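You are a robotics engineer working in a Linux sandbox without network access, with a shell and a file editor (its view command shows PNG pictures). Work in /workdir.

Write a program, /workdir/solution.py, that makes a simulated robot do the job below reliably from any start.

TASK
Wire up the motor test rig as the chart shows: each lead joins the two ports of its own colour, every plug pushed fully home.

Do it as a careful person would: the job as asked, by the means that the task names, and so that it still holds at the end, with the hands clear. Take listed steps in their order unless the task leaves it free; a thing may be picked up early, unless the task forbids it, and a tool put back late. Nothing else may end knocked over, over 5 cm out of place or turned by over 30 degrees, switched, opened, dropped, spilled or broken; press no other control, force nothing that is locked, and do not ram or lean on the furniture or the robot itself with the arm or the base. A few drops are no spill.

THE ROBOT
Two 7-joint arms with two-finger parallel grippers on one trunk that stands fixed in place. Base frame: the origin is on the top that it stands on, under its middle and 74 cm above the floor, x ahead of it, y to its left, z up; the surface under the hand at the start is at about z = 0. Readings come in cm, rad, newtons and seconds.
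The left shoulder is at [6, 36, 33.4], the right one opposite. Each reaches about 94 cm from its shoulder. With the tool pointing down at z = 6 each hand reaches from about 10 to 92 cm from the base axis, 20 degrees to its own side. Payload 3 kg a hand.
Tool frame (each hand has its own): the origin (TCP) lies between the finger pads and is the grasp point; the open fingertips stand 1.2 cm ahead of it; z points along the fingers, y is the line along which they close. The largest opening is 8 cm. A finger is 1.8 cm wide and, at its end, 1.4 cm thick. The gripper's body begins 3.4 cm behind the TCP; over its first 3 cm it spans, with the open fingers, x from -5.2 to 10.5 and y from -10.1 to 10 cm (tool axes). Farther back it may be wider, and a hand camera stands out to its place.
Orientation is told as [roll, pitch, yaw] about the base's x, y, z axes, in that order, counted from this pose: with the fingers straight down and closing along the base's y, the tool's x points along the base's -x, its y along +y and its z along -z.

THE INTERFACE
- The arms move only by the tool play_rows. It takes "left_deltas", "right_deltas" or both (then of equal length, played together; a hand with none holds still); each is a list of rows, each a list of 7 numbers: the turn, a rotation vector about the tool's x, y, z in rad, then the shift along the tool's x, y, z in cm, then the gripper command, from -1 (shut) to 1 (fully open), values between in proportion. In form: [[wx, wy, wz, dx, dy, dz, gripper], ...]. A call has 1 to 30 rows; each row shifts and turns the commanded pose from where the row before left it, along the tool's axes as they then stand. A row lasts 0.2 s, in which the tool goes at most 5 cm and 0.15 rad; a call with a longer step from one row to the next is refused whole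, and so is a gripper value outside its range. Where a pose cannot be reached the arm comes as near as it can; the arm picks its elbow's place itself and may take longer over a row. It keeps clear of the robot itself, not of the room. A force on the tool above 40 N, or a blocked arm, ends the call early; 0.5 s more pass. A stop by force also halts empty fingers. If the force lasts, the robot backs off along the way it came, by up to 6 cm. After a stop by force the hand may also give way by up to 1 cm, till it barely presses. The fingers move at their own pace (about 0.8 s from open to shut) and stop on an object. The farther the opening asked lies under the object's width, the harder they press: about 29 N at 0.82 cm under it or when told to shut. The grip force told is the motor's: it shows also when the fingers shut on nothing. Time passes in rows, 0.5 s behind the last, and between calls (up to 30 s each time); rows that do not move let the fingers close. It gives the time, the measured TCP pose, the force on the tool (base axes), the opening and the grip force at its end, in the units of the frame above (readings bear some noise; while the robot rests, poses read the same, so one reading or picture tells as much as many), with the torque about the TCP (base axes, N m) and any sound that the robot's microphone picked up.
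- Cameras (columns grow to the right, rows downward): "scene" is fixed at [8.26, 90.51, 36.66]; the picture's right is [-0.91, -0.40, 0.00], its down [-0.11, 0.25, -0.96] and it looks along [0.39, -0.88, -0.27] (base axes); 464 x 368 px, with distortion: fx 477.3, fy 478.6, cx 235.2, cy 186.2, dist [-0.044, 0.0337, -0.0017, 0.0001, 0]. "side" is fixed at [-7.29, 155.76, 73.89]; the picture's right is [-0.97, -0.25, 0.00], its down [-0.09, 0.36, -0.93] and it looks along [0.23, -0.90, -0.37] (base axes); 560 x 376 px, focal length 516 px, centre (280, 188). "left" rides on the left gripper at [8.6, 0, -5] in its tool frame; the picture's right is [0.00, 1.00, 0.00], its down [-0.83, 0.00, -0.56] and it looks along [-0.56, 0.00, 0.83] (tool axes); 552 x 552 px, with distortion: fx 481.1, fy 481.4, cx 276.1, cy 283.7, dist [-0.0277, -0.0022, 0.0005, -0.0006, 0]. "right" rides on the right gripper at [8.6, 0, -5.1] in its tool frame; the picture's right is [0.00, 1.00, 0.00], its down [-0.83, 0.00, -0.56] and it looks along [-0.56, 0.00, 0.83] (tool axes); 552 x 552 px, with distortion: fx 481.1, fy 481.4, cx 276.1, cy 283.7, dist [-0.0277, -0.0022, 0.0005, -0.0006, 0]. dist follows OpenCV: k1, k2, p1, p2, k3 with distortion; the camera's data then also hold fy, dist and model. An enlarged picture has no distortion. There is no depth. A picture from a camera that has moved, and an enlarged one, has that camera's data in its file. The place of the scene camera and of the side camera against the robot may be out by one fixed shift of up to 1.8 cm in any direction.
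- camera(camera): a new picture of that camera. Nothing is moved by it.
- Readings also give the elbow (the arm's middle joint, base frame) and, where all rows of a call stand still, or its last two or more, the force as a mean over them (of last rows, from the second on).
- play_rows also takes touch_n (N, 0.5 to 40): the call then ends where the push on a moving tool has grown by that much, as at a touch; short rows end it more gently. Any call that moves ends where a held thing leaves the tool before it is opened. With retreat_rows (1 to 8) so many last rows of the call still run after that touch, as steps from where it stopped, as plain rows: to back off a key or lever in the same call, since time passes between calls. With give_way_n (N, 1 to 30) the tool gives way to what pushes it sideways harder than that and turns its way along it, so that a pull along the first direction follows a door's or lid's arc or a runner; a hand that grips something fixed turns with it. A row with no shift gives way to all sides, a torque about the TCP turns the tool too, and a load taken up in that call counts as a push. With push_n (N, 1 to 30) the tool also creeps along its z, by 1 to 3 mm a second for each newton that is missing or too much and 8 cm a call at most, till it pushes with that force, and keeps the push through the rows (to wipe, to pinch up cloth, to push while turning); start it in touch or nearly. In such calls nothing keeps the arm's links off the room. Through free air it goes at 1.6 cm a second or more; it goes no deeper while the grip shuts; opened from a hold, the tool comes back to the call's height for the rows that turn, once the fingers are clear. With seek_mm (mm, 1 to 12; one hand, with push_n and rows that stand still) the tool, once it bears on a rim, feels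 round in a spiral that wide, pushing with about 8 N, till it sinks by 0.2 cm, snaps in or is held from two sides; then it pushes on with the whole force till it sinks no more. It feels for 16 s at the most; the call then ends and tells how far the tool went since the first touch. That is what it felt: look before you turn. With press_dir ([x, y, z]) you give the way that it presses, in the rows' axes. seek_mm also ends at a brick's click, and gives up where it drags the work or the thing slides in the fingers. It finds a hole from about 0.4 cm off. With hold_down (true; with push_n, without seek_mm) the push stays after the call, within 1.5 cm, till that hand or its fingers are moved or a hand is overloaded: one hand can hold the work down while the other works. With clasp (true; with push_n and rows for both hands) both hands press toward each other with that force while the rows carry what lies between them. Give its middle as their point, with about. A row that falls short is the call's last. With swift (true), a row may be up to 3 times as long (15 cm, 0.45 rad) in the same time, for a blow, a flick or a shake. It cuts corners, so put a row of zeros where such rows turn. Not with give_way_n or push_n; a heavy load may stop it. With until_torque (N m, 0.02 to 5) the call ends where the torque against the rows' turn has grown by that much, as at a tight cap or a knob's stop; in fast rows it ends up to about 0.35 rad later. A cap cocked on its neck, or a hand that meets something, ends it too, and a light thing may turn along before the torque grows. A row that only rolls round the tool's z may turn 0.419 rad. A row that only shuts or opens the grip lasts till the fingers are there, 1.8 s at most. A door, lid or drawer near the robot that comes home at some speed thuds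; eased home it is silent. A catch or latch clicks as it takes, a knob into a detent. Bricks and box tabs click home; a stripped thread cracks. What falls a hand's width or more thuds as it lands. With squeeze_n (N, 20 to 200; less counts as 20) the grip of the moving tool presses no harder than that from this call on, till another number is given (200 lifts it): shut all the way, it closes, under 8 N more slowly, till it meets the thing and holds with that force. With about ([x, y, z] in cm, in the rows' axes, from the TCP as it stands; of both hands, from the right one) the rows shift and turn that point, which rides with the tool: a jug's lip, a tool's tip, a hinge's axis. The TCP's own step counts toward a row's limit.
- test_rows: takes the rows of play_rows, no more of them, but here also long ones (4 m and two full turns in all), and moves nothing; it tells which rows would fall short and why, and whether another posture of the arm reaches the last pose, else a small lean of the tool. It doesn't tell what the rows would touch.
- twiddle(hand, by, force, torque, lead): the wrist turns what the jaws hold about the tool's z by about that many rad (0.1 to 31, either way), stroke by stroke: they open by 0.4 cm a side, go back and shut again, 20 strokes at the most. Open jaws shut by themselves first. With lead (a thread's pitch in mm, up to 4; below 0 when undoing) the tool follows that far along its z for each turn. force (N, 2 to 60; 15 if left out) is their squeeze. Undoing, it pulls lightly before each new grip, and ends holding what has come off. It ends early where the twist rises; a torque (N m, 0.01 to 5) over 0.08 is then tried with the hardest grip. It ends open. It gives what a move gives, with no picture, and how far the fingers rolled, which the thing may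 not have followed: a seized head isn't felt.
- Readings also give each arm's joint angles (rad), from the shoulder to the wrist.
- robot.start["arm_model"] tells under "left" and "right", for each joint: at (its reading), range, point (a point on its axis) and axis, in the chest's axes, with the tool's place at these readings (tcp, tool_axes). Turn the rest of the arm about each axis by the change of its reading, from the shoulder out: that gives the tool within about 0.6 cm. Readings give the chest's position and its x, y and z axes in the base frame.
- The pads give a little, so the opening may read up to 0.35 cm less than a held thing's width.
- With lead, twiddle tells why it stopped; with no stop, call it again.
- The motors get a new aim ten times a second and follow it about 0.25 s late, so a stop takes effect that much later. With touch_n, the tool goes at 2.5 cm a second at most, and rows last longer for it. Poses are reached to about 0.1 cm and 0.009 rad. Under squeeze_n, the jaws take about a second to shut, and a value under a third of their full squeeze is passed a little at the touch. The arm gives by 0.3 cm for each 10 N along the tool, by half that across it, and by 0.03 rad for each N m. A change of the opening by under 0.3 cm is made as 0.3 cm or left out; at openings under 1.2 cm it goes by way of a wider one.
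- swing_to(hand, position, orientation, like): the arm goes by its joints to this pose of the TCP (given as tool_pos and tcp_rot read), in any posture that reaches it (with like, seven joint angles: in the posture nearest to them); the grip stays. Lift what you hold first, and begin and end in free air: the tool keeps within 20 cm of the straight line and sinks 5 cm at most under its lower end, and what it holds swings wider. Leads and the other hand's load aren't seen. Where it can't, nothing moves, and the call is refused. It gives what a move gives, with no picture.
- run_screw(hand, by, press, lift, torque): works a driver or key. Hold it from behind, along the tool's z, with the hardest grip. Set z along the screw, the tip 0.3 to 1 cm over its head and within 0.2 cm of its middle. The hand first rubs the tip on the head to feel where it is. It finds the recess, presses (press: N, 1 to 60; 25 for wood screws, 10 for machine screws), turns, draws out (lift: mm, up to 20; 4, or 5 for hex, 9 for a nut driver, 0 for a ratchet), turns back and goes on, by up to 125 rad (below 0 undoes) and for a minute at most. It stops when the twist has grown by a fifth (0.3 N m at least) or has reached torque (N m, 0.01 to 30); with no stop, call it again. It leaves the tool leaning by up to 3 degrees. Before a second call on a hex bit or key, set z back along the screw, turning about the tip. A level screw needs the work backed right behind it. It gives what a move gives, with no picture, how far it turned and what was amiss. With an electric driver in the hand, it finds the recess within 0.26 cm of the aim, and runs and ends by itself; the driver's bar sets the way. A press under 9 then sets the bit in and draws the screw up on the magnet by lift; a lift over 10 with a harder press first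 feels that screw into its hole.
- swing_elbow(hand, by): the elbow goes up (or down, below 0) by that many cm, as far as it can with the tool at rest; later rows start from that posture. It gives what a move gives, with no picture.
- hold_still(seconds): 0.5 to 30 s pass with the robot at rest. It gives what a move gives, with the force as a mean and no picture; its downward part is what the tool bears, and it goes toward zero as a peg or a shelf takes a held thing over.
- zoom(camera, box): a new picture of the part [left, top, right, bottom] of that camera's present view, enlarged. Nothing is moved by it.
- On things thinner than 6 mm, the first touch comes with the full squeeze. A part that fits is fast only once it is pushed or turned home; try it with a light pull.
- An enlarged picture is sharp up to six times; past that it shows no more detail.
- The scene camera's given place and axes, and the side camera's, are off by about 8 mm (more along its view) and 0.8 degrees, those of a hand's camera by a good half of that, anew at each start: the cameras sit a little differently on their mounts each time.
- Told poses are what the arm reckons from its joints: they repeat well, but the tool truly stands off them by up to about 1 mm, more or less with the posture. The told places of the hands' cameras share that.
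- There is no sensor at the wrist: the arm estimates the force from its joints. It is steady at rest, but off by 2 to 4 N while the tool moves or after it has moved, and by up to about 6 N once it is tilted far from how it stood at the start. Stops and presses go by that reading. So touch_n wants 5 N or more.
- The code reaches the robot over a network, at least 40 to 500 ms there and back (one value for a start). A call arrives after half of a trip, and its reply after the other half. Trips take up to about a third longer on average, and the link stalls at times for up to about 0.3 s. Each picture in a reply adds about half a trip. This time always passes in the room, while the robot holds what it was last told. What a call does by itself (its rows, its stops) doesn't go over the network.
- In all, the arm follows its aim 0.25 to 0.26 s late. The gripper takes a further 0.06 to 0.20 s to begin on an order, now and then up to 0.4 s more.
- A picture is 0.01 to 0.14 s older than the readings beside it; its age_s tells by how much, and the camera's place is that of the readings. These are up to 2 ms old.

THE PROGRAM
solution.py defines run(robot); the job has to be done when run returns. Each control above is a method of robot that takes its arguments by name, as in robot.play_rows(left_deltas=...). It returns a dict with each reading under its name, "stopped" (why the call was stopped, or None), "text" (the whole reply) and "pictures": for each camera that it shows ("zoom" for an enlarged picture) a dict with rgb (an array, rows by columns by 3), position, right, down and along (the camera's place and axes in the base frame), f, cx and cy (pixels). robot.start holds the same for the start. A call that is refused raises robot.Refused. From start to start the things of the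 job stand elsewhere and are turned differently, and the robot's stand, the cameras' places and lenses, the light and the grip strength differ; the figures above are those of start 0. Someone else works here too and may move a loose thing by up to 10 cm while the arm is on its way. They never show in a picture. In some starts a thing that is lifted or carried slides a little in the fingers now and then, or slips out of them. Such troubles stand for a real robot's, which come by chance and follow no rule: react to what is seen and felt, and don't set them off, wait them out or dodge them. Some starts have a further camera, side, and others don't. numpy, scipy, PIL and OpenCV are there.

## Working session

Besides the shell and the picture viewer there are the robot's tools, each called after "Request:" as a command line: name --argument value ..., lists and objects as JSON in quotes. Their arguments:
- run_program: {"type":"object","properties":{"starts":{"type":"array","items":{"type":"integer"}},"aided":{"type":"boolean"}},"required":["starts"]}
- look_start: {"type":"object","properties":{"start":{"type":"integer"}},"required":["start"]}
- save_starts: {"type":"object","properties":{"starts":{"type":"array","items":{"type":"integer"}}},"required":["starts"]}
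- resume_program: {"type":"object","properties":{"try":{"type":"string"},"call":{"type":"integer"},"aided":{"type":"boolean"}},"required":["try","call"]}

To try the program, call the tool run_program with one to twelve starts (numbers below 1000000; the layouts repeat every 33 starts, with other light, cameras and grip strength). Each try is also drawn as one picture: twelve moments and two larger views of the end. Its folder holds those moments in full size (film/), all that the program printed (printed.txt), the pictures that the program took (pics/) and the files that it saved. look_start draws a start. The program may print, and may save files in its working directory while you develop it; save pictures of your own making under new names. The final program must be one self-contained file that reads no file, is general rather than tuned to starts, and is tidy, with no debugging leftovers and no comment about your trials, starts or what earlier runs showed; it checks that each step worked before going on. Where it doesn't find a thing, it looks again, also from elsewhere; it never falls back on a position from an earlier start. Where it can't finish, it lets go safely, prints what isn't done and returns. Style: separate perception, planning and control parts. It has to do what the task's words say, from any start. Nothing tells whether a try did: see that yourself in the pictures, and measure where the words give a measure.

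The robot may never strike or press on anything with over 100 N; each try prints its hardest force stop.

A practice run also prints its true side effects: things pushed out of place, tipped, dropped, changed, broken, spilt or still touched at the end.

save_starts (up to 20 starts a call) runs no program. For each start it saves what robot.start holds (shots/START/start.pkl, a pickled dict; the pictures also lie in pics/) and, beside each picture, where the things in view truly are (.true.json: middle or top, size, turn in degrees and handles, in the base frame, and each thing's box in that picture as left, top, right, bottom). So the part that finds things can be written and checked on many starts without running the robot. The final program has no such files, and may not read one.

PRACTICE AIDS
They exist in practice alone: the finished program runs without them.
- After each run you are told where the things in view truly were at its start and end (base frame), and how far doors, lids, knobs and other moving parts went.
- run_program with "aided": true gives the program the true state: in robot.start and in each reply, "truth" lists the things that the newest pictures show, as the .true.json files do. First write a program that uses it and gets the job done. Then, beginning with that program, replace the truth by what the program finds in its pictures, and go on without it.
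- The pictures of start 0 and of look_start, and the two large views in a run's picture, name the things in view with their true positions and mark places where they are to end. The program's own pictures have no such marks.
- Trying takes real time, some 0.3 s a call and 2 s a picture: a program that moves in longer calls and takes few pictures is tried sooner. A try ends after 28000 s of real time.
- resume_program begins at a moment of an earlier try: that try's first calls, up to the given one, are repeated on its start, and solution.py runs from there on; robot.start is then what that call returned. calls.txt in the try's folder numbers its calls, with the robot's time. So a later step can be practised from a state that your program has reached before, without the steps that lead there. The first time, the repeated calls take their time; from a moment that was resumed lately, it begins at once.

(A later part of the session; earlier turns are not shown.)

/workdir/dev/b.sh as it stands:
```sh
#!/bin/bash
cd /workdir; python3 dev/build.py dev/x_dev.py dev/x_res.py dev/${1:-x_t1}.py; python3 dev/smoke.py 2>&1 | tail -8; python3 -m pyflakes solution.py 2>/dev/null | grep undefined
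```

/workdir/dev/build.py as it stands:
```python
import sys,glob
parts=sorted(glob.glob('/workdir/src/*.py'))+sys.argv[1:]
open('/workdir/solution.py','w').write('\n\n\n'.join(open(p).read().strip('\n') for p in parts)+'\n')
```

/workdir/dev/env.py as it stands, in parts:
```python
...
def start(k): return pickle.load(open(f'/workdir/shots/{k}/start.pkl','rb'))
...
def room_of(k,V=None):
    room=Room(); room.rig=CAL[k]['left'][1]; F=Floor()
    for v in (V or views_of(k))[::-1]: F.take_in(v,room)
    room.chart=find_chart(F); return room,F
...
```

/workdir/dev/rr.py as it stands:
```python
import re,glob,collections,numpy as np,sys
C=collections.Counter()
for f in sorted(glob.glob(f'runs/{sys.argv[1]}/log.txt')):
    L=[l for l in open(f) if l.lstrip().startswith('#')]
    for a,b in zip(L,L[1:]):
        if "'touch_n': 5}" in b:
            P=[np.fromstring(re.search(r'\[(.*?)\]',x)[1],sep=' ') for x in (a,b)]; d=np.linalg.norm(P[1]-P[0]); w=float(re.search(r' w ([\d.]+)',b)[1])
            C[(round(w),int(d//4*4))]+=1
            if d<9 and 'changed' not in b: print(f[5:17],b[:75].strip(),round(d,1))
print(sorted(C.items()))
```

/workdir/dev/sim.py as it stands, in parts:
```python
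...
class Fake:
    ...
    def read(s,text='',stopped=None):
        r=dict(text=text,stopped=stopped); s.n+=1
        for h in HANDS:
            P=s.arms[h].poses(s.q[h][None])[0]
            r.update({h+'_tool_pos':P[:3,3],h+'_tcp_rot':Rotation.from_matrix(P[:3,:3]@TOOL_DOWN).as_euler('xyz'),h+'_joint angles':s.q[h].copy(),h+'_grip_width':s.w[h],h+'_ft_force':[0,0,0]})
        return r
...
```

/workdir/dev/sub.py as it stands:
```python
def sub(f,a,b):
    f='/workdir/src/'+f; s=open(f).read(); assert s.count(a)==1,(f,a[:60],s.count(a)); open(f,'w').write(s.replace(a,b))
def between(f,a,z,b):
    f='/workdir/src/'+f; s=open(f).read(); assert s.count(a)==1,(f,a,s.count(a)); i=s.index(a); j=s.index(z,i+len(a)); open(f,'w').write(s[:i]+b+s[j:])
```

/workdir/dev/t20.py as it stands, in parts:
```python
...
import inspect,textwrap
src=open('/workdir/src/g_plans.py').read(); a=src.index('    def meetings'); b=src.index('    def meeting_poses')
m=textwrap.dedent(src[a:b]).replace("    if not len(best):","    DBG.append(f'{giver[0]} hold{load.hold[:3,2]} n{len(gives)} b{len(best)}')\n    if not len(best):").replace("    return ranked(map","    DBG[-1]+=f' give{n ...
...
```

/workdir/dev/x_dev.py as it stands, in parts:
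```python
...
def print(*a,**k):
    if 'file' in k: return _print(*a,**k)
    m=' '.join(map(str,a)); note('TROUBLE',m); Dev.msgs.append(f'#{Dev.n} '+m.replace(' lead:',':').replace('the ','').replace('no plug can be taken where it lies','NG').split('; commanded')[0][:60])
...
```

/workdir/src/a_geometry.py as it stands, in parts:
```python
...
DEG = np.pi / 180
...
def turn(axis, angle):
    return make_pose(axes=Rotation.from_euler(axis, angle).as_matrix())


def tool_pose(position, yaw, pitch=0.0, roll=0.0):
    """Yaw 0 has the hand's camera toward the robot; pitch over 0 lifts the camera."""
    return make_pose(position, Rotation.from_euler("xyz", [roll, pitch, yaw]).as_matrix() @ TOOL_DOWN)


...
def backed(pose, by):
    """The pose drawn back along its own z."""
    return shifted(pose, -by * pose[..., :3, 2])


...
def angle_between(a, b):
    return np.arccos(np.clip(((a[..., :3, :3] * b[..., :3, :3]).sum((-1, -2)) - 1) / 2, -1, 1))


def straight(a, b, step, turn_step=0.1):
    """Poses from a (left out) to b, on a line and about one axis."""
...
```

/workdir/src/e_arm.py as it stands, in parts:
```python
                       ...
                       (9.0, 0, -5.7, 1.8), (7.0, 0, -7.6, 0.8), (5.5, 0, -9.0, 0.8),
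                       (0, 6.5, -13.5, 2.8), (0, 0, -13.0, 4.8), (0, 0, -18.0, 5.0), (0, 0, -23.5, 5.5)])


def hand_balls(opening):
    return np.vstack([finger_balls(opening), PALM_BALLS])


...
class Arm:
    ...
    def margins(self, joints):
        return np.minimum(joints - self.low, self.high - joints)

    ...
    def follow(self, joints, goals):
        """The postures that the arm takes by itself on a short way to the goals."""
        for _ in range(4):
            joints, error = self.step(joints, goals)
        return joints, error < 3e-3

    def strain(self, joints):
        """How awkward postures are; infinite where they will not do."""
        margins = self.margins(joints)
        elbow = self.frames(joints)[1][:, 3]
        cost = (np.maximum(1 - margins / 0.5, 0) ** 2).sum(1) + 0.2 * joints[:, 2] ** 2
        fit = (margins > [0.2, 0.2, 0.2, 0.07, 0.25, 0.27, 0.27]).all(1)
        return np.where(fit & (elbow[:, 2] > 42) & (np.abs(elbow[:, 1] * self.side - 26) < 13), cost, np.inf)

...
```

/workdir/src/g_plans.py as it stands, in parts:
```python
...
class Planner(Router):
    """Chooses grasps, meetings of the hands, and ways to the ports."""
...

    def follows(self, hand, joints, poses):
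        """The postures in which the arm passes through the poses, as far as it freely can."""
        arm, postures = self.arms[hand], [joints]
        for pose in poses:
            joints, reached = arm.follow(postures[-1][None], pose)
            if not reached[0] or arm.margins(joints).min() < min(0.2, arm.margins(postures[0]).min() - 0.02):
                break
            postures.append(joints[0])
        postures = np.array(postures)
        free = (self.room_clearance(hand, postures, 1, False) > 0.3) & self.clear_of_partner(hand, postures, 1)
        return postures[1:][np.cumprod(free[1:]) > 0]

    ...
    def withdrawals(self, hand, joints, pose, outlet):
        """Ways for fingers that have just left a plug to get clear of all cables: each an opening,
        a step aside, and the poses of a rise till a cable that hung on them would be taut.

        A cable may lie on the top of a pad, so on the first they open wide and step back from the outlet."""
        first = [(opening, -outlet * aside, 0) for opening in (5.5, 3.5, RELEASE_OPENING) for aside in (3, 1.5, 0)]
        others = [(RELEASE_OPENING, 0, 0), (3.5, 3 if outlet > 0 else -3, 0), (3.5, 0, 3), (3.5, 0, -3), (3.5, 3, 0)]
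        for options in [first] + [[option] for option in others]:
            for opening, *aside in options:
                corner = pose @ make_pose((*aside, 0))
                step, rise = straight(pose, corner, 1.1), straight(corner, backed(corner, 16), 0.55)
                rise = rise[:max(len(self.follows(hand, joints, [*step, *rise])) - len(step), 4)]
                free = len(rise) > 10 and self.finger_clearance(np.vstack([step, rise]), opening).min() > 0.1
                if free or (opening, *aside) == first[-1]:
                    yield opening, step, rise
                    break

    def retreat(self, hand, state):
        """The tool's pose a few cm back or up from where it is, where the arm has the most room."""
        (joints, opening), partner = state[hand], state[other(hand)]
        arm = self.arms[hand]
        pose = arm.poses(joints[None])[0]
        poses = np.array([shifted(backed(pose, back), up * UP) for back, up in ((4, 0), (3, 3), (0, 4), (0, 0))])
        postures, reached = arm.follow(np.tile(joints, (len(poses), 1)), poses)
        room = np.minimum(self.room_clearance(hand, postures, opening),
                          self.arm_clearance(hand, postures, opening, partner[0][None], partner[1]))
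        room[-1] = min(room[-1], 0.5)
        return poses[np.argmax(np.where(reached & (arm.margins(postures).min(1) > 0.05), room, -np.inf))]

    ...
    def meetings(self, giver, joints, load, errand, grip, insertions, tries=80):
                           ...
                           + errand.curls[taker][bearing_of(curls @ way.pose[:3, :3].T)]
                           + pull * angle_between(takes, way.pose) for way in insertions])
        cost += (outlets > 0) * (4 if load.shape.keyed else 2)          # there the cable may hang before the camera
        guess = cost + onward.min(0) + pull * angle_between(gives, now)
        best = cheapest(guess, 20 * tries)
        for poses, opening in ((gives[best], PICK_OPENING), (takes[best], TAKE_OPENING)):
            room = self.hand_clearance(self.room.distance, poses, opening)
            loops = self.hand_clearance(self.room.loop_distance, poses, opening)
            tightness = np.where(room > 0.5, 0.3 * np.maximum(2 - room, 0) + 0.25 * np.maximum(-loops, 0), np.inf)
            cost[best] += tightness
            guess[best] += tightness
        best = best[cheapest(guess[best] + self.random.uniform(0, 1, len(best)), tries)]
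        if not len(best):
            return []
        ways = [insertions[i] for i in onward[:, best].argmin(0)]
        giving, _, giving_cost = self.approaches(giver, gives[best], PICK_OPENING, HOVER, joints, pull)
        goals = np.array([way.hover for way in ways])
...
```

```bash
cd /workdir && cat src/f_room.py src/a_geometry.py; python3 dev/rr.py '089*' | tail -30
```

```text
class Room:
    """What stands around the hands. Distances have each thing's safety margin taken off."""

    def __init__(self):
        self.rig = None
        self.chart = None
        self.seated = {}        # the ports that hold a plug: the direction in which its cable leaves
        self.pairs = []         # the pairs of ports that a lead is to join

    def chart_distance(self, points):
        """Till the chart is found, the whole far side of the bench counts as taken."""
        if self.chart is None:
            x, side, z = points[..., 0] - 45, -np.inf, points[..., 2]
        else:
            x, y, z = np.moveaxis(apply(inverse(self.chart), points), -1, 0)
            side = np.abs(y) - CHART_WIDTH / 2
        face = z * np.sin(CHART_LEAN) - x * np.cos(CHART_LEAN)
        outside = np.stack(np.broadcast_arrays(face, side, z - CHART_HEIGHT), -1)
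        return length(np.maximum(outside, 0)) + np.minimum(outside.max(-1), 0) - 1.0

    def rig_distance(self, points):
        if self.rig is None:
            return points[..., 2] - 6
        local = apply(inverse(self.rig), points)
        distances = [box_distance(local, *box) for box in [RIG_PLATE] + RIG_PARTS]
        distances += [box_distance(local, port, port + 3.0 * UP) - 0.6 for port in PORT_PLACES[list(self.seated)]]
        return np.min(distances, 0)

    def port(self, index):
        return apply(self.rig, PORT_PLACES[index])

    def loop_distance(self, points):
        """The distance from where the plugged leads may stand; they yield, but are best kept away from."""
        distances = [np.full(points.shape[:-1], 99.0)]
        for ports in (ports for ports in self.pairs if set(ports) <= set(self.seated)):
            corners = np.array([self.port(port) + far * self.seated[port] for port in ports for far in (0, 6)])
            distances.append(box_distance(points, corners.min(0), corners.max(0) + 5 * UP) - 2)
        return np.min(distances, 0)

    @staticmethod
    def fixed_distance(points):
        """The table, the robot's stand and the bounds of the work space."""
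        x, y, z = np.moveaxis(points, -1, 0)
        mirrored = np.stack([x, np.abs(y), z], -1)
        return np.min([z, y + 53, 74 - x,
                       box_distance(points, (-20, -2, 0), (2, 2, 12)) - 3.8,
                       box_distance(points, (-30, 0, 0), (-3, 0, 100)) - 5.5,
                       box_distance(mirrored, (-5, 36, 0), (6, 36, 8)) - 10.5,
                       box_distance(mirrored, (6, 36, 0), (6, 36, 30)) - 10.1,
                       length(mirrored - (6, 36, 33)) - 14.0,
                       box_distance(points, (14, 41, 0), (80, 80, 3.5)),
                       box_distance(points, (14, 52, 0), (80, 80, 14)),
                       box_distance(points, (47, 41, 0), (80, 80, 27))], 0)

    def distance(self, points):
        return np.min([self.fixed_distance(points), self.chart_distance(points), self.rig_distance(points)], 0)

    def floor_height(self, points):
        """The height of the table or of the rig's plate under the points."""
        return RIG_PLATE[1][2] * (box_distance(apply(inverse(self.rig), points) * (1, 1, 0), *RIG_PLATE) < 0.02)

    def in_sight(self, points, eye):
        """Whether nothing stands on the points or between them and the eye."""
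        rays = unit(eye - points)
        return np.min([self.distance(points + d * rays) for d in np.arange(0, 5, 0.7)], 0) > -0.1


class Load:
    """A plug in a hand. Its lead either hangs free or ends in a port, the anchor."""

    HANG = 25.0
    TETHER = CABLE_LENGTH - 4.5

    def __init__(self, shape, hold, anchor=None, curl=np.zeros(3), outlet=0):
        self.shape, self.hold, self.anchor = shape, hold, anchor
        self.curl = curl        # the side to which the cable tends, in the tool's axes
        self.outlet = outlet    # the sign of the tool's x where the cable comes out from between the fingers

    def leeway(self, room, poses):
        """How far the hand may still go before the plug strikes, the cable pulls, or its free end catches."""
        tip, end = np.moveaxis(self.shape.points(poses @ self.hold, 0, self.shape.end), 1, 0)
        rows = [room.distance(tip) - 2, room.loop_distance(tip)]
        if self.anchor is not None:
            return rows + [self.TETHER - length(end - self.anchor - 3.3 * UP)]
        foot = end - 21 * UP
        return rows + [end[:, 2] - self.HANG,
                       np.min([room.rig_distance(foot), room.loop_distance(foot), room.chart_distance(foot)], 0) - 3]


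class Router:
    """Checks postures against the room and the other arm, and finds ways between them."""

    ROOMY = 1.5

    def __init__(self, start, room):
        self.arms = {hand: Arm(start, hand) for hand in HANDS}
        self.room = room
        self.random = np.random.default_rng(0)

    def room_clearance(self, hand, joints, opening, fingers=True):
        centres, radii = self.arms[hand].balls(joints, opening)
        return (self.room.distance(centres) - radii)[:, 0 if fingers else FINGER_BALLS:-1].min(1)

    @staticmethod
    def hand_clearance(distance, poses, opening):
        balls = hand_balls(opening)
        return (distance(apply(poses, balls[:, :3])) - balls[:, 3]).min(-1)

    def arm_clearance(self, hand, joints, opening, partner_joints, partner_opening, fingers=True):
        return ball_gap(*self.arms[hand].balls(joints, opening),
                        *self.arms[other(hand)].balls(partner_joints, partner_opening), fingers)

    def route(self, hand, state, goal, load=None):
        """Postures on a free way from the arm's state to the goal posture, or None.

        state gives each hand's (joints, opening)."""
        arm = self.arms[hand]
        (start, opening), (partner, partner_opening) = state[hand], state[other(hand)]

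        def measures(joints):
            poses, points, _ = arm.frames(joints)
            return np.array([self.room_clearance(hand, joints, opening) - self.ROOMY,
                             self.arm_clearance(hand, joints, opening, partner[None], partner_opening) - 2.5,
                             10 * (arm.margins(joints).min(1) - 0.12),
                             points[:, 3, 1] * arm.side - 12,
                             self.hand_clearance(self.room.loop_distance, poses, opening),
                             *(load.leeway(self.room, poses) if load else ())])

        floor = np.minimum(measures(np.array([start, goal])).min(1) - 0.15, 0)

        def faults(joints, spare=0.0):
            return length(np.maximum(floor[:, None] + spare - measures(joints), 0).T)

        ways = [joint_line(start, goal)]
        while faults(ways[-1][::4]).any() or faults(ways[-1]).any():
            if len(ways) == 40:
                ways.sort(key=lambda way: faults(way[::3]).sum())
                eased = (way for trial in ways[:4] if (way := self.eased(trial, faults)) is not None)
                return next((self.corners(arm, way, faults) for way in eased), None)
            ways.append(self.trial_way(arm, start, goal, min(len(ways) / 20, 1.0)))
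        return self.corners(arm, ways[-1], faults)

    @staticmethod
    def eased(way, faults):
        """The way bent, step by step, till it has no faults; or None."""
        share = np.linspace(0, 1, len(way))
        spare = np.tile(1.2 * np.sqrt(share * (1 - share)), 8)
        for round_ in range(30):
            probes = way + 0.01 * np.eye(8, 7, -1)[:, None]
            levels = faults(probes.reshape(-1, 7), spare).reshape(8, -1)
            slopes = (levels[1:] - levels[0]).T / 0.01
            moves = -slopes * (levels[0] / ((slopes ** 2).sum(1) + 9))[:, None]
            blend = np.exp(-((share[:, None] - share) / (0.1 + 0.1 * (round_ % 2))) ** 2) * (levels[0] + 0.01)
            moves = blend @ moves / blend.sum(1, keepdims=True) * np.minimum(8 * share * (1 - share), 1)[:, None]
            way = way + moves / max(1, np.abs(moves).max() / 0.15)
            way[1:-1] = (way[:-2] + 6 * way[1:-1] + way[2:]) / 8
            run = np.r_[0, np.cumsum(length(np.diff(way, axis=0)))]
            way = np.column_stack([np.interp(share * run[-1], run, joint) for joint in way.T])
            if not faults(way).any():
                return way
        return None

    def trial_way(self, arm, start, goal, spread):
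        """A way on which the tool keeps to a straight line but for a random bulge."""
        joints = joint_line(start, goal)
        share = np.linspace(0, 1, len(joints))[:, None]
        bulge = np.sin(np.pi * share) ** self.random.uniform(0.6, 1)
        ends = arm.poses(np.array([start, goal]))[:, :3, 3]
        detour = self.random.normal((-3, 3 * arm.side, 5), 7) * spread * self.random.uniform()
        places = ends[0] + share * (ends[1] - ends[0]) + bulge * detour
        inner = (joints + bulge * self.random.normal(0, 0.5 * spread, 7))[1:-1]
        for _ in range(4):
            goals = arm.poses(inner)
            goals[:, :3, 3] = places[1:-1]
            inner = arm.step(inner, goals, turning=0.15)[0]
        return np.vstack([start, inner, goal])

    @staticmethod
    def corners(arm, way, faults):
        """As few postures of the way as keep each swing between them short and free."""
        corners, at = [], 0
        while at < len(way) - 1:
            to = len(way) - 1
            while to > at + 1:
                if np.abs(way[to] - way[at]).max() < 1.3:
                    line = joint_line(way[at], way[to])
                    heights = arm.poses(line)[:, 2, 3]
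                    if heights.min() > min(heights[0], heights[-1]) - 3 and not faults(line).any():
                        break
                to = at + max(1, (to - at) * 4 // 5)
            corners.append(way[to])
            at = to
        return corners


def joint_line(start, goal):
    return np.linspace(start, goal, int(np.clip(np.abs(goal - start).max() / 0.04, 12, 70)))
"""Wires up the motor test rig: each lead joins the two ports of its own colour.

For each plug in turn, one hand picks it up by its front end and passes it to the other, which takes it
from behind and pushes it into its port till it snaps in. A lead's first plug goes to the outer port while
its other end is laid beside the rig. In the end each port is looked at from close by.
"""

import contextlib
import itertools
from collections import namedtuple

import cv2
import numpy as np
from scipy.optimize import least_squares
from scipy.spatial.transform import Rotation

# =============================================================================
# Geometry (cm, rad; a pose is a 4 x 4 matrix, and most helpers take stacks)
# =============================================================================

DEG = np.pi / 180
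UP = np.array([0.0, 0.0, 1.0])
TOOL_DOWN = np.diag([-1.0, 1.0, -1.0])
HANDS = ("left", "right")


class Trouble(Exception):
    """A step did not work out; the job decides how to go on."""


class Refusal(Trouble):
    """The robot did not take a call."""


class NoGrasp(Trouble):
    """A lead lies so that no plug of it can be taken; plug is the pose of one, if one was found."""

    def __init__(self, reason, plug=None):
        super().__init__(reason)
        self.plug = plug


def other(hand):
    return "left" if hand == "right" else "right"


def ranked(options):
    """The options that will do, the cheapest first."""
    return sorted((option for option in options if np.isfinite(option[0])), key=lambda option: option[0])


def unit(v):
    v = np.asarray(v, float)
    return v / np.maximum(np.linalg.norm(v, axis=-1, keepdims=True), 1e-9)


def length(v):
    return np.linalg.norm(v, axis=-1)


def flat(angle):
    """The level unit vector at this angle from the base's x."""
    return np.array([np.cos(angle), np.sin(angle), 0.0])


def make_pose(position=(0, 0, 0), axes=np.eye(3)):
    pose = np.eye(4)
    pose[:3, :3], pose[:3, 3] = axes, position
    return pose


def small_pose(values):
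    return make_pose(values[:3], Rotation.from_rotvec(values[3:]).as_matrix())


def turn(axis, angle):
    return make_pose(axes=Rotation.from_euler(axis, angle).as_matrix())


def tool_pose(position, yaw, pitch=0.0, roll=0.0):
    """Yaw 0 has the hand's camera toward the robot; pitch over 0 lifts the camera."""
    return make_pose(position, Rotation.from_euler("xyz", [roll, pitch, yaw]).as_matrix() @ TOOL_DOWN)


def shifted(pose, by):
    pose = np.array(pose)
    pose[..., :3, 3] += by
    return pose


def tilted(pose, spin):
    """The pose turned where it stands, by a rotation vector in the base frame."""
    return make_pose(pose[:3, 3], Rotation.from_rotvec(spin).as_matrix() @ pose[:3, :3])


def backed(pose, by):
    """The pose drawn back along its own z."""
    return shifted(pose, -by * pose[..., :3, 2])


def apply(pose, points):
    return np.asarray(points, float) @ np.swapaxes(pose[..., :3, :3], -1, -2) + (
        pose[..., None, :3, 3] if np.ndim(points) > 1 else pose[..., :3, 3])


def inverse(pose):
    return np.linalg.inv(pose)


def angle_between(a, b):
    return np.arccos(np.clip(((a[..., :3, :3] * b[..., :3, :3]).sum((-1, -2)) - 1) / 2, -1, 1))


def straight(a, b, step, turn_step=0.1):
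    """Poses from a (left out) to b, on a line and about one axis."""
    spin = Rotation.from_matrix(b[:3, :3] @ a[:3, :3].T).as_rotvec()
    shift = b[:3, 3] - a[:3, 3]
    count = int(np.ceil(max(length(shift) / step, length(spin) / turn_step, 1e-3)))
    return np.array([make_pose(a[:3, 3] + s * shift, Rotation.from_rotvec(s * spin).as_matrix() @ a[:3, :3])
                     for s in np.arange(1, count + 1) / count])


def chained(corners, step):
    """Poses from the first corner (left out) straight through all the others."""
    return np.concatenate([straight(a, b, step) for a, b in zip(corners, corners[1:])])


def box_distance(points, low, high):
    """Signed distance from points to an axis-parallel box."""
    outside = np.maximum(np.subtract(low, points), np.subtract(points, high))
    return length(np.maximum(outside, 0)) + np.minimum(outside.max(-1), 0)
089_start117 #313 t523 play r [34.8  -5.79 15.07] [  0   0 -60] w 5.48 F [ 0.  1. -2. 5.4
089_start117 #845 t1316 play l [35.86  6.54 12.  ] [ 0 -5 60] w 1.6 F [-0.  0. -2.] { 2.5
089_start117 #1139 t1718 play l [28.6  17.62 17.8 ] [-33  87  20] w 1.68 F [-0. -2. 2.6
089_start117 #1226 t1847 play l [37.98  4.3  14.87] [-1 -3 60] w 5.52 F [-2.  0. -1.] 5.3
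089_start117 #1462 t2156 play r [ 38.22 -14.77   9.12] [   0    0 -120] w 1.68 F [-0. 4.2
089_start118 #929 t1762 play l [39.46  6.07 14.36] [ 1 -6 60] w 5.47 F [0. 1. 2.] {'t 4.7
089_start119 #454 t988 play l [22.53  3.82 10.33] [   2   -5 -117] w 1.66 F [ 0. -2. 1.1
089_start119 #667 t1429 play l [17.37 14.95  9.12] [ 0  0 30] w 1.75 F [ 0. -1. -1.] 4.1
089_start119 #739 t1562 play l [30.87  6.83 13.83] [-1 -1 46] w 1.75 F [ 0. -1.  0.] 4.1
089_start119 #1360 t2724 play l [29.86 28.03  7.67] [ 0  0 30] w 1.7 F [-2. -1. -1.] 2.8
089_start119 #1608 t3200 play l [22.09  3.47 10.21] [  1  -4 -48] w 1.7 F [-2.  0. -0 1.0
089_start119 #1711 t3386 play r [16.47  0.42 12.61] [ -8  17 134] w 1.7 F [-0. -2. -1 3.1
089_start119 #1954 t3782 play r [14.56  2.31  9.3 ] [  0   0 167] w 5.5 F [-1. -3.  0 4.8
089_start119 #2012 t3872 play l [15.02  3.08  5.66] [  0   0 159] w 1.7 F [ 0.  1. -1 1.2
089_start119 #2496 t4712 play l [19.77 -3.33 12.38] [ -8 -13  65] w 5.54 F [-2.  1. - 7.4
089_start119 #2563 t4829 play r [15.31 15.46  9.05] [ 0 -1  0] w 1.73 F [ 0. -3. -0.] 4.2
089_start119 #2663 t5009 play l [22.45  3.66 10.38] [  0  -4 -87] w 1.7 F [-2.  2. -1 1.2
089_start119 #2690 t5063 play l [22.54 -1.49 11.4 ] [  0  15 109] w 1.7 F [-4.  1.  1 4.2
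089_start120 #713 t1261 play r [24.75 23.79 12.89] [ 0  0 60] w 5.49 F [ 0. -0. -2.] 7.9
089_start121 #672 t1285 play r [28.86 13.31 12.67] [  0  -4 -45] w 1.66 F [2. 1. 0.] 2.7
089_start121 #725 t1390 play l [36.06  7.14 14.48] [-1  0 62] w 5.51 F [-0.  0. -0.] 4.7
089_start122 #695 t1149 play r [28.69 13.28 12.2 ] [  1  -3 -45] w 1.73 F [-1. -0. -2 2.2
089_start122 #756 t1244 play l [35.9   6.85 12.35] [ 0 -3 60] w 1.73 F [-0.  0. -1.] 2.6
089_start122 #877 t1455 play l [38.05  3.89 15.76] [ 1 -2 61] w 5.5 F [ 1. -0. -1.] { 6.4
089_start123 #1124 t2197 play l [35.8   6.94 12.92] [-1 -2 60] w 1.73 F [-1.  2.  0.] 3.3
089_start123 #1332 t2629 play r [12.02 -0.68 19.5 ] [ -15   32 -148] w 1.67 F [-0.  1 1.1
089_start123 #1650 t3236 play r [19.77  6.98 17.93] [   0   12 -158] w 5.51 F [-1.  1 7.5
089_start124 #716 t1181 play l [35.9   1.59 11.75] [ 0 -3 61] w 1.73 F [ 2.  0. -1.] 2.0
089_start124 #835 t1400 play l [39.27  1.56 12.8 ] [-1 -6 61] w 1.75 F [ 2. -1. -2.] 3.1
[((2, 0), 16), ((2, 4), 5), ((2, 12), 7), ((5, 0), 4), ((5, 4), 6), ((5, 8), 2), ((5, 12), 28), ((6, 0), 1), ((6, 4), 9), ((6, 12), 146)]
```

```bash
cd /workdir && cat > /tmp/e.py <<'EOF'
exec(open('/workdir/dev/sub.py').read())
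between('g_plans.py','    def follows(self, hand, joints, poses):','        postures = np.array(postures)','''    def follows(self, hand, joints, poses, margin=0.2):
        """The postures in which the arm passes through the poses, as far as it freely can."""
        arm, postures = self.arms[hand], [joints]
        least = np.minimum(np.minimum(LEAST_MARGINS, margin), arm.margins(joints) - 0.02)
        for pose in poses:
            joints, reached = arm.follow(postures[-1][None], pose)
            if not reached[0] or (arm.margins(joints) < least).any():
                break
            postures.append(joints[0])
''')
sub('e_arm.py','''        fit = (margins > [0.2, 0.2, 0.2, 0.07, 0.25, 0.27, 0.27]).all(1)
''','''        fit = (margins > LEAST_MARGINS).all(1)
''')
sub('e_arm.py','''def hand_balls(opening):''','''LEAST_MARGINS = np.array([0.2, 0.2, 0.2, 0.07, 0.25, 0.27, 0.27])       # how near each joint may come to its stops


def hand_balls(opening):''')
sub('e_arm.py','''(0, 0, -23.5, 5.5)])


LEAST''','''(0, 0, -23.5, 5.5)])
LEAST''')
sub('g_plans.py','''                step, rise = straight(pose, corner, 1.1), straight(corner, backed(corner, 16), 0.55)
                rise = rise[:max(len(self.follows(hand, joints, [*step, *rise])) - len(step), 4)]
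''','''                step = straight(pose, corner, 1.1)
                rise = self.longest_rise(hand, joints, step)
''')
sub('g_plans.py','''    def retreat(self, hand, state):''','''    def longest_rise(self, hand, joints, step):
        """Poses that draw the fingers back after the step; where the wrist needs that, the tool turns as it goes."""
        rises = []
        for twist in np.array((0, 30, -30, 60, -60)) * DEG:
            poses = straight(step[-1], backed(step[-1], 16) @ turn("z", twist), 0.55)
            rises.append(poses[:max(len(self.follows(hand, joints, [*step, *poses], 0.1)) - len(step), 4)])
            if len(rises[-1]) == len(poses):
                break
        return max(rises, key=len)

    def retreat(self, hand, state):''')
EOF
python3 /tmp/e.py && cat > dev/t_w.py <<'EOF'
exec(open('/workdir/dev/env.py').read())
room,F=room_of(0); P=Planner(start(0),room,F)
cases=[('right',(34.8,-5.79,8.6),(0,0,-60)),('left',(35.86,6.54,8.6),(0,-5,60)),('left',(37.98,4.3,8.6),(-1,-3,60)),('right',(38.22,-14.77,4),(0,0,-120)),('left',(22.53,3.82,8.6),(2,-5,-117)),('left',(17.37,14.95,4),(0,0,30)),('left',(30.87,6.83,8.6),(0,0,46)),('left',(29.86,28,4),(0,0,30)),('left',(22.09,3.47,8.6),(1,-4,-48)),('right',(28.86,13.3,8.6),(0,-4,-45)),('left',(35.9,1.59,8.6),(0,-3,61)),('left',(22.5,-1.5,8.6),(0,15,109))]
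for h,p,r in cases:
    r=np.array(r)*DEG; T=tool_pose(p,r[2],r[1],r[0]); j,c=P.arms[h].postures(T[None])
    t=time.time(); out=[]
    for outlet in (1,-1):
        o,step,rise=next(P.withdrawals(h,j[0],T,outlet)); out.append((o,len(step),len(rise),round(angle_between(rise[-1],T)/DEG)))
    print(h,p,c.round(1),j[0],out,round(time.time()-t,2))
EOF
python3 dev/t_w.py
```

```text
right (34.8, -5.79, 8.6) [0.1] [ 1.5   0.21 -0.62  2.65  0.37  0.34  1.59] [(5.5, 3, 30, 30), (5.5, 3, 30, 30)] 0.15
left (35.86, 6.54, 8.6) [0.3] [ 1.51  0.22 -0.66  2.64  0.15  0.36  1.77] [(5.5, 3, 30, 30), (5.5, 3, 30, 30)] 0.11
left (37.98, 4.3, 8.6) [0.1] [ 1.54  0.3  -0.68  2.55  0.36  0.38  1.6 ] [(5.5, 3, 30, 30), (5.5, 3, 30, 30)] 0.12
right (38.22, -14.77, 4) [0.1] [ 0.01  0.32  0.42  2.69 -0.69  0.2  -3.1 ] [(5.5, 3, 30, 60), (5.5, 1, 30, 30)] 0.25
left (22.53, 3.82, 8.6) [0.4] [ 1.35  0.06 -0.18  2.87  0.4   0.14 -1.27] [(5.5, 3, 30, 0), (5.5, 3, 30, 0)] 0.07
left (17.37, 14.95, 4) [0.2] [ 1.29  0.3  -0.43  2.73 -2.39 -0.18 -2.48] [(5.5, 3, 12, 24), (5.5, 3, 14, 28)] 0.17
left (30.87, 6.83, 8.6) [0.2] [ 1.01  0.1  -0.13  2.77  0.05  0.27  1.63] [(5.5, 3, 30, 0), (5.5, 3, 30, 0)] 0.07
left (29.86, 28, 4) [0.2] [ 0.07  0.33  0.46  2.69  2.4  -0.21 -1.37] [(5.5, 3, 15, 15), (5.5, 3, 12, 24)] 0.17
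left (22.09, 3.47, 8.6) [0.4] [ 1.    0.06  0.07  2.87 -0.24  0.16  0.47] [(5.5, 3, 30, 0), (5.5, 2, 30, 0)] 0.11
right (28.86, 13.3, 8.6) [0.2] [ 1.64  0.46 -0.47  2.22  0.27  0.55  1.76] [(5.5, 3, 30, 0), (5.5, 3, 30, 0)] 0.07
left (35.9, 1.59, 8.6) [0.1] [ 1.65  0.33 -0.71  2.51  0.41  0.43  1.65] [(5.5, 3, 30, 30), (5.5, 3, 30, 30)] 0.11
left (22.5, -1.5, 8.6) [0.1] [ 0.69  0.22  0.22  2.7  -1.19 -0.04 -2.28] [(5.5, 2, 30, 0), (5.5, 3, 30, 0)] 0.13
```

```bash
cd /workdir && python3 - <<'EOF'
exec(open('/workdir/dev/sub.py').read())
sub('g_plans.py','0.25 * np.maximum(-loops, 0), np.inf)','0.5 * np.maximum(-loops, 0), np.inf)')
EOF
python3 dev/build.py && python3 dev/lint.py | head -20; bash dev/b.sh x_t1; cp -r src dev/bak/src_091
```

```text
undefined set() 2597 lines
smoke ok: first call play_rows
```

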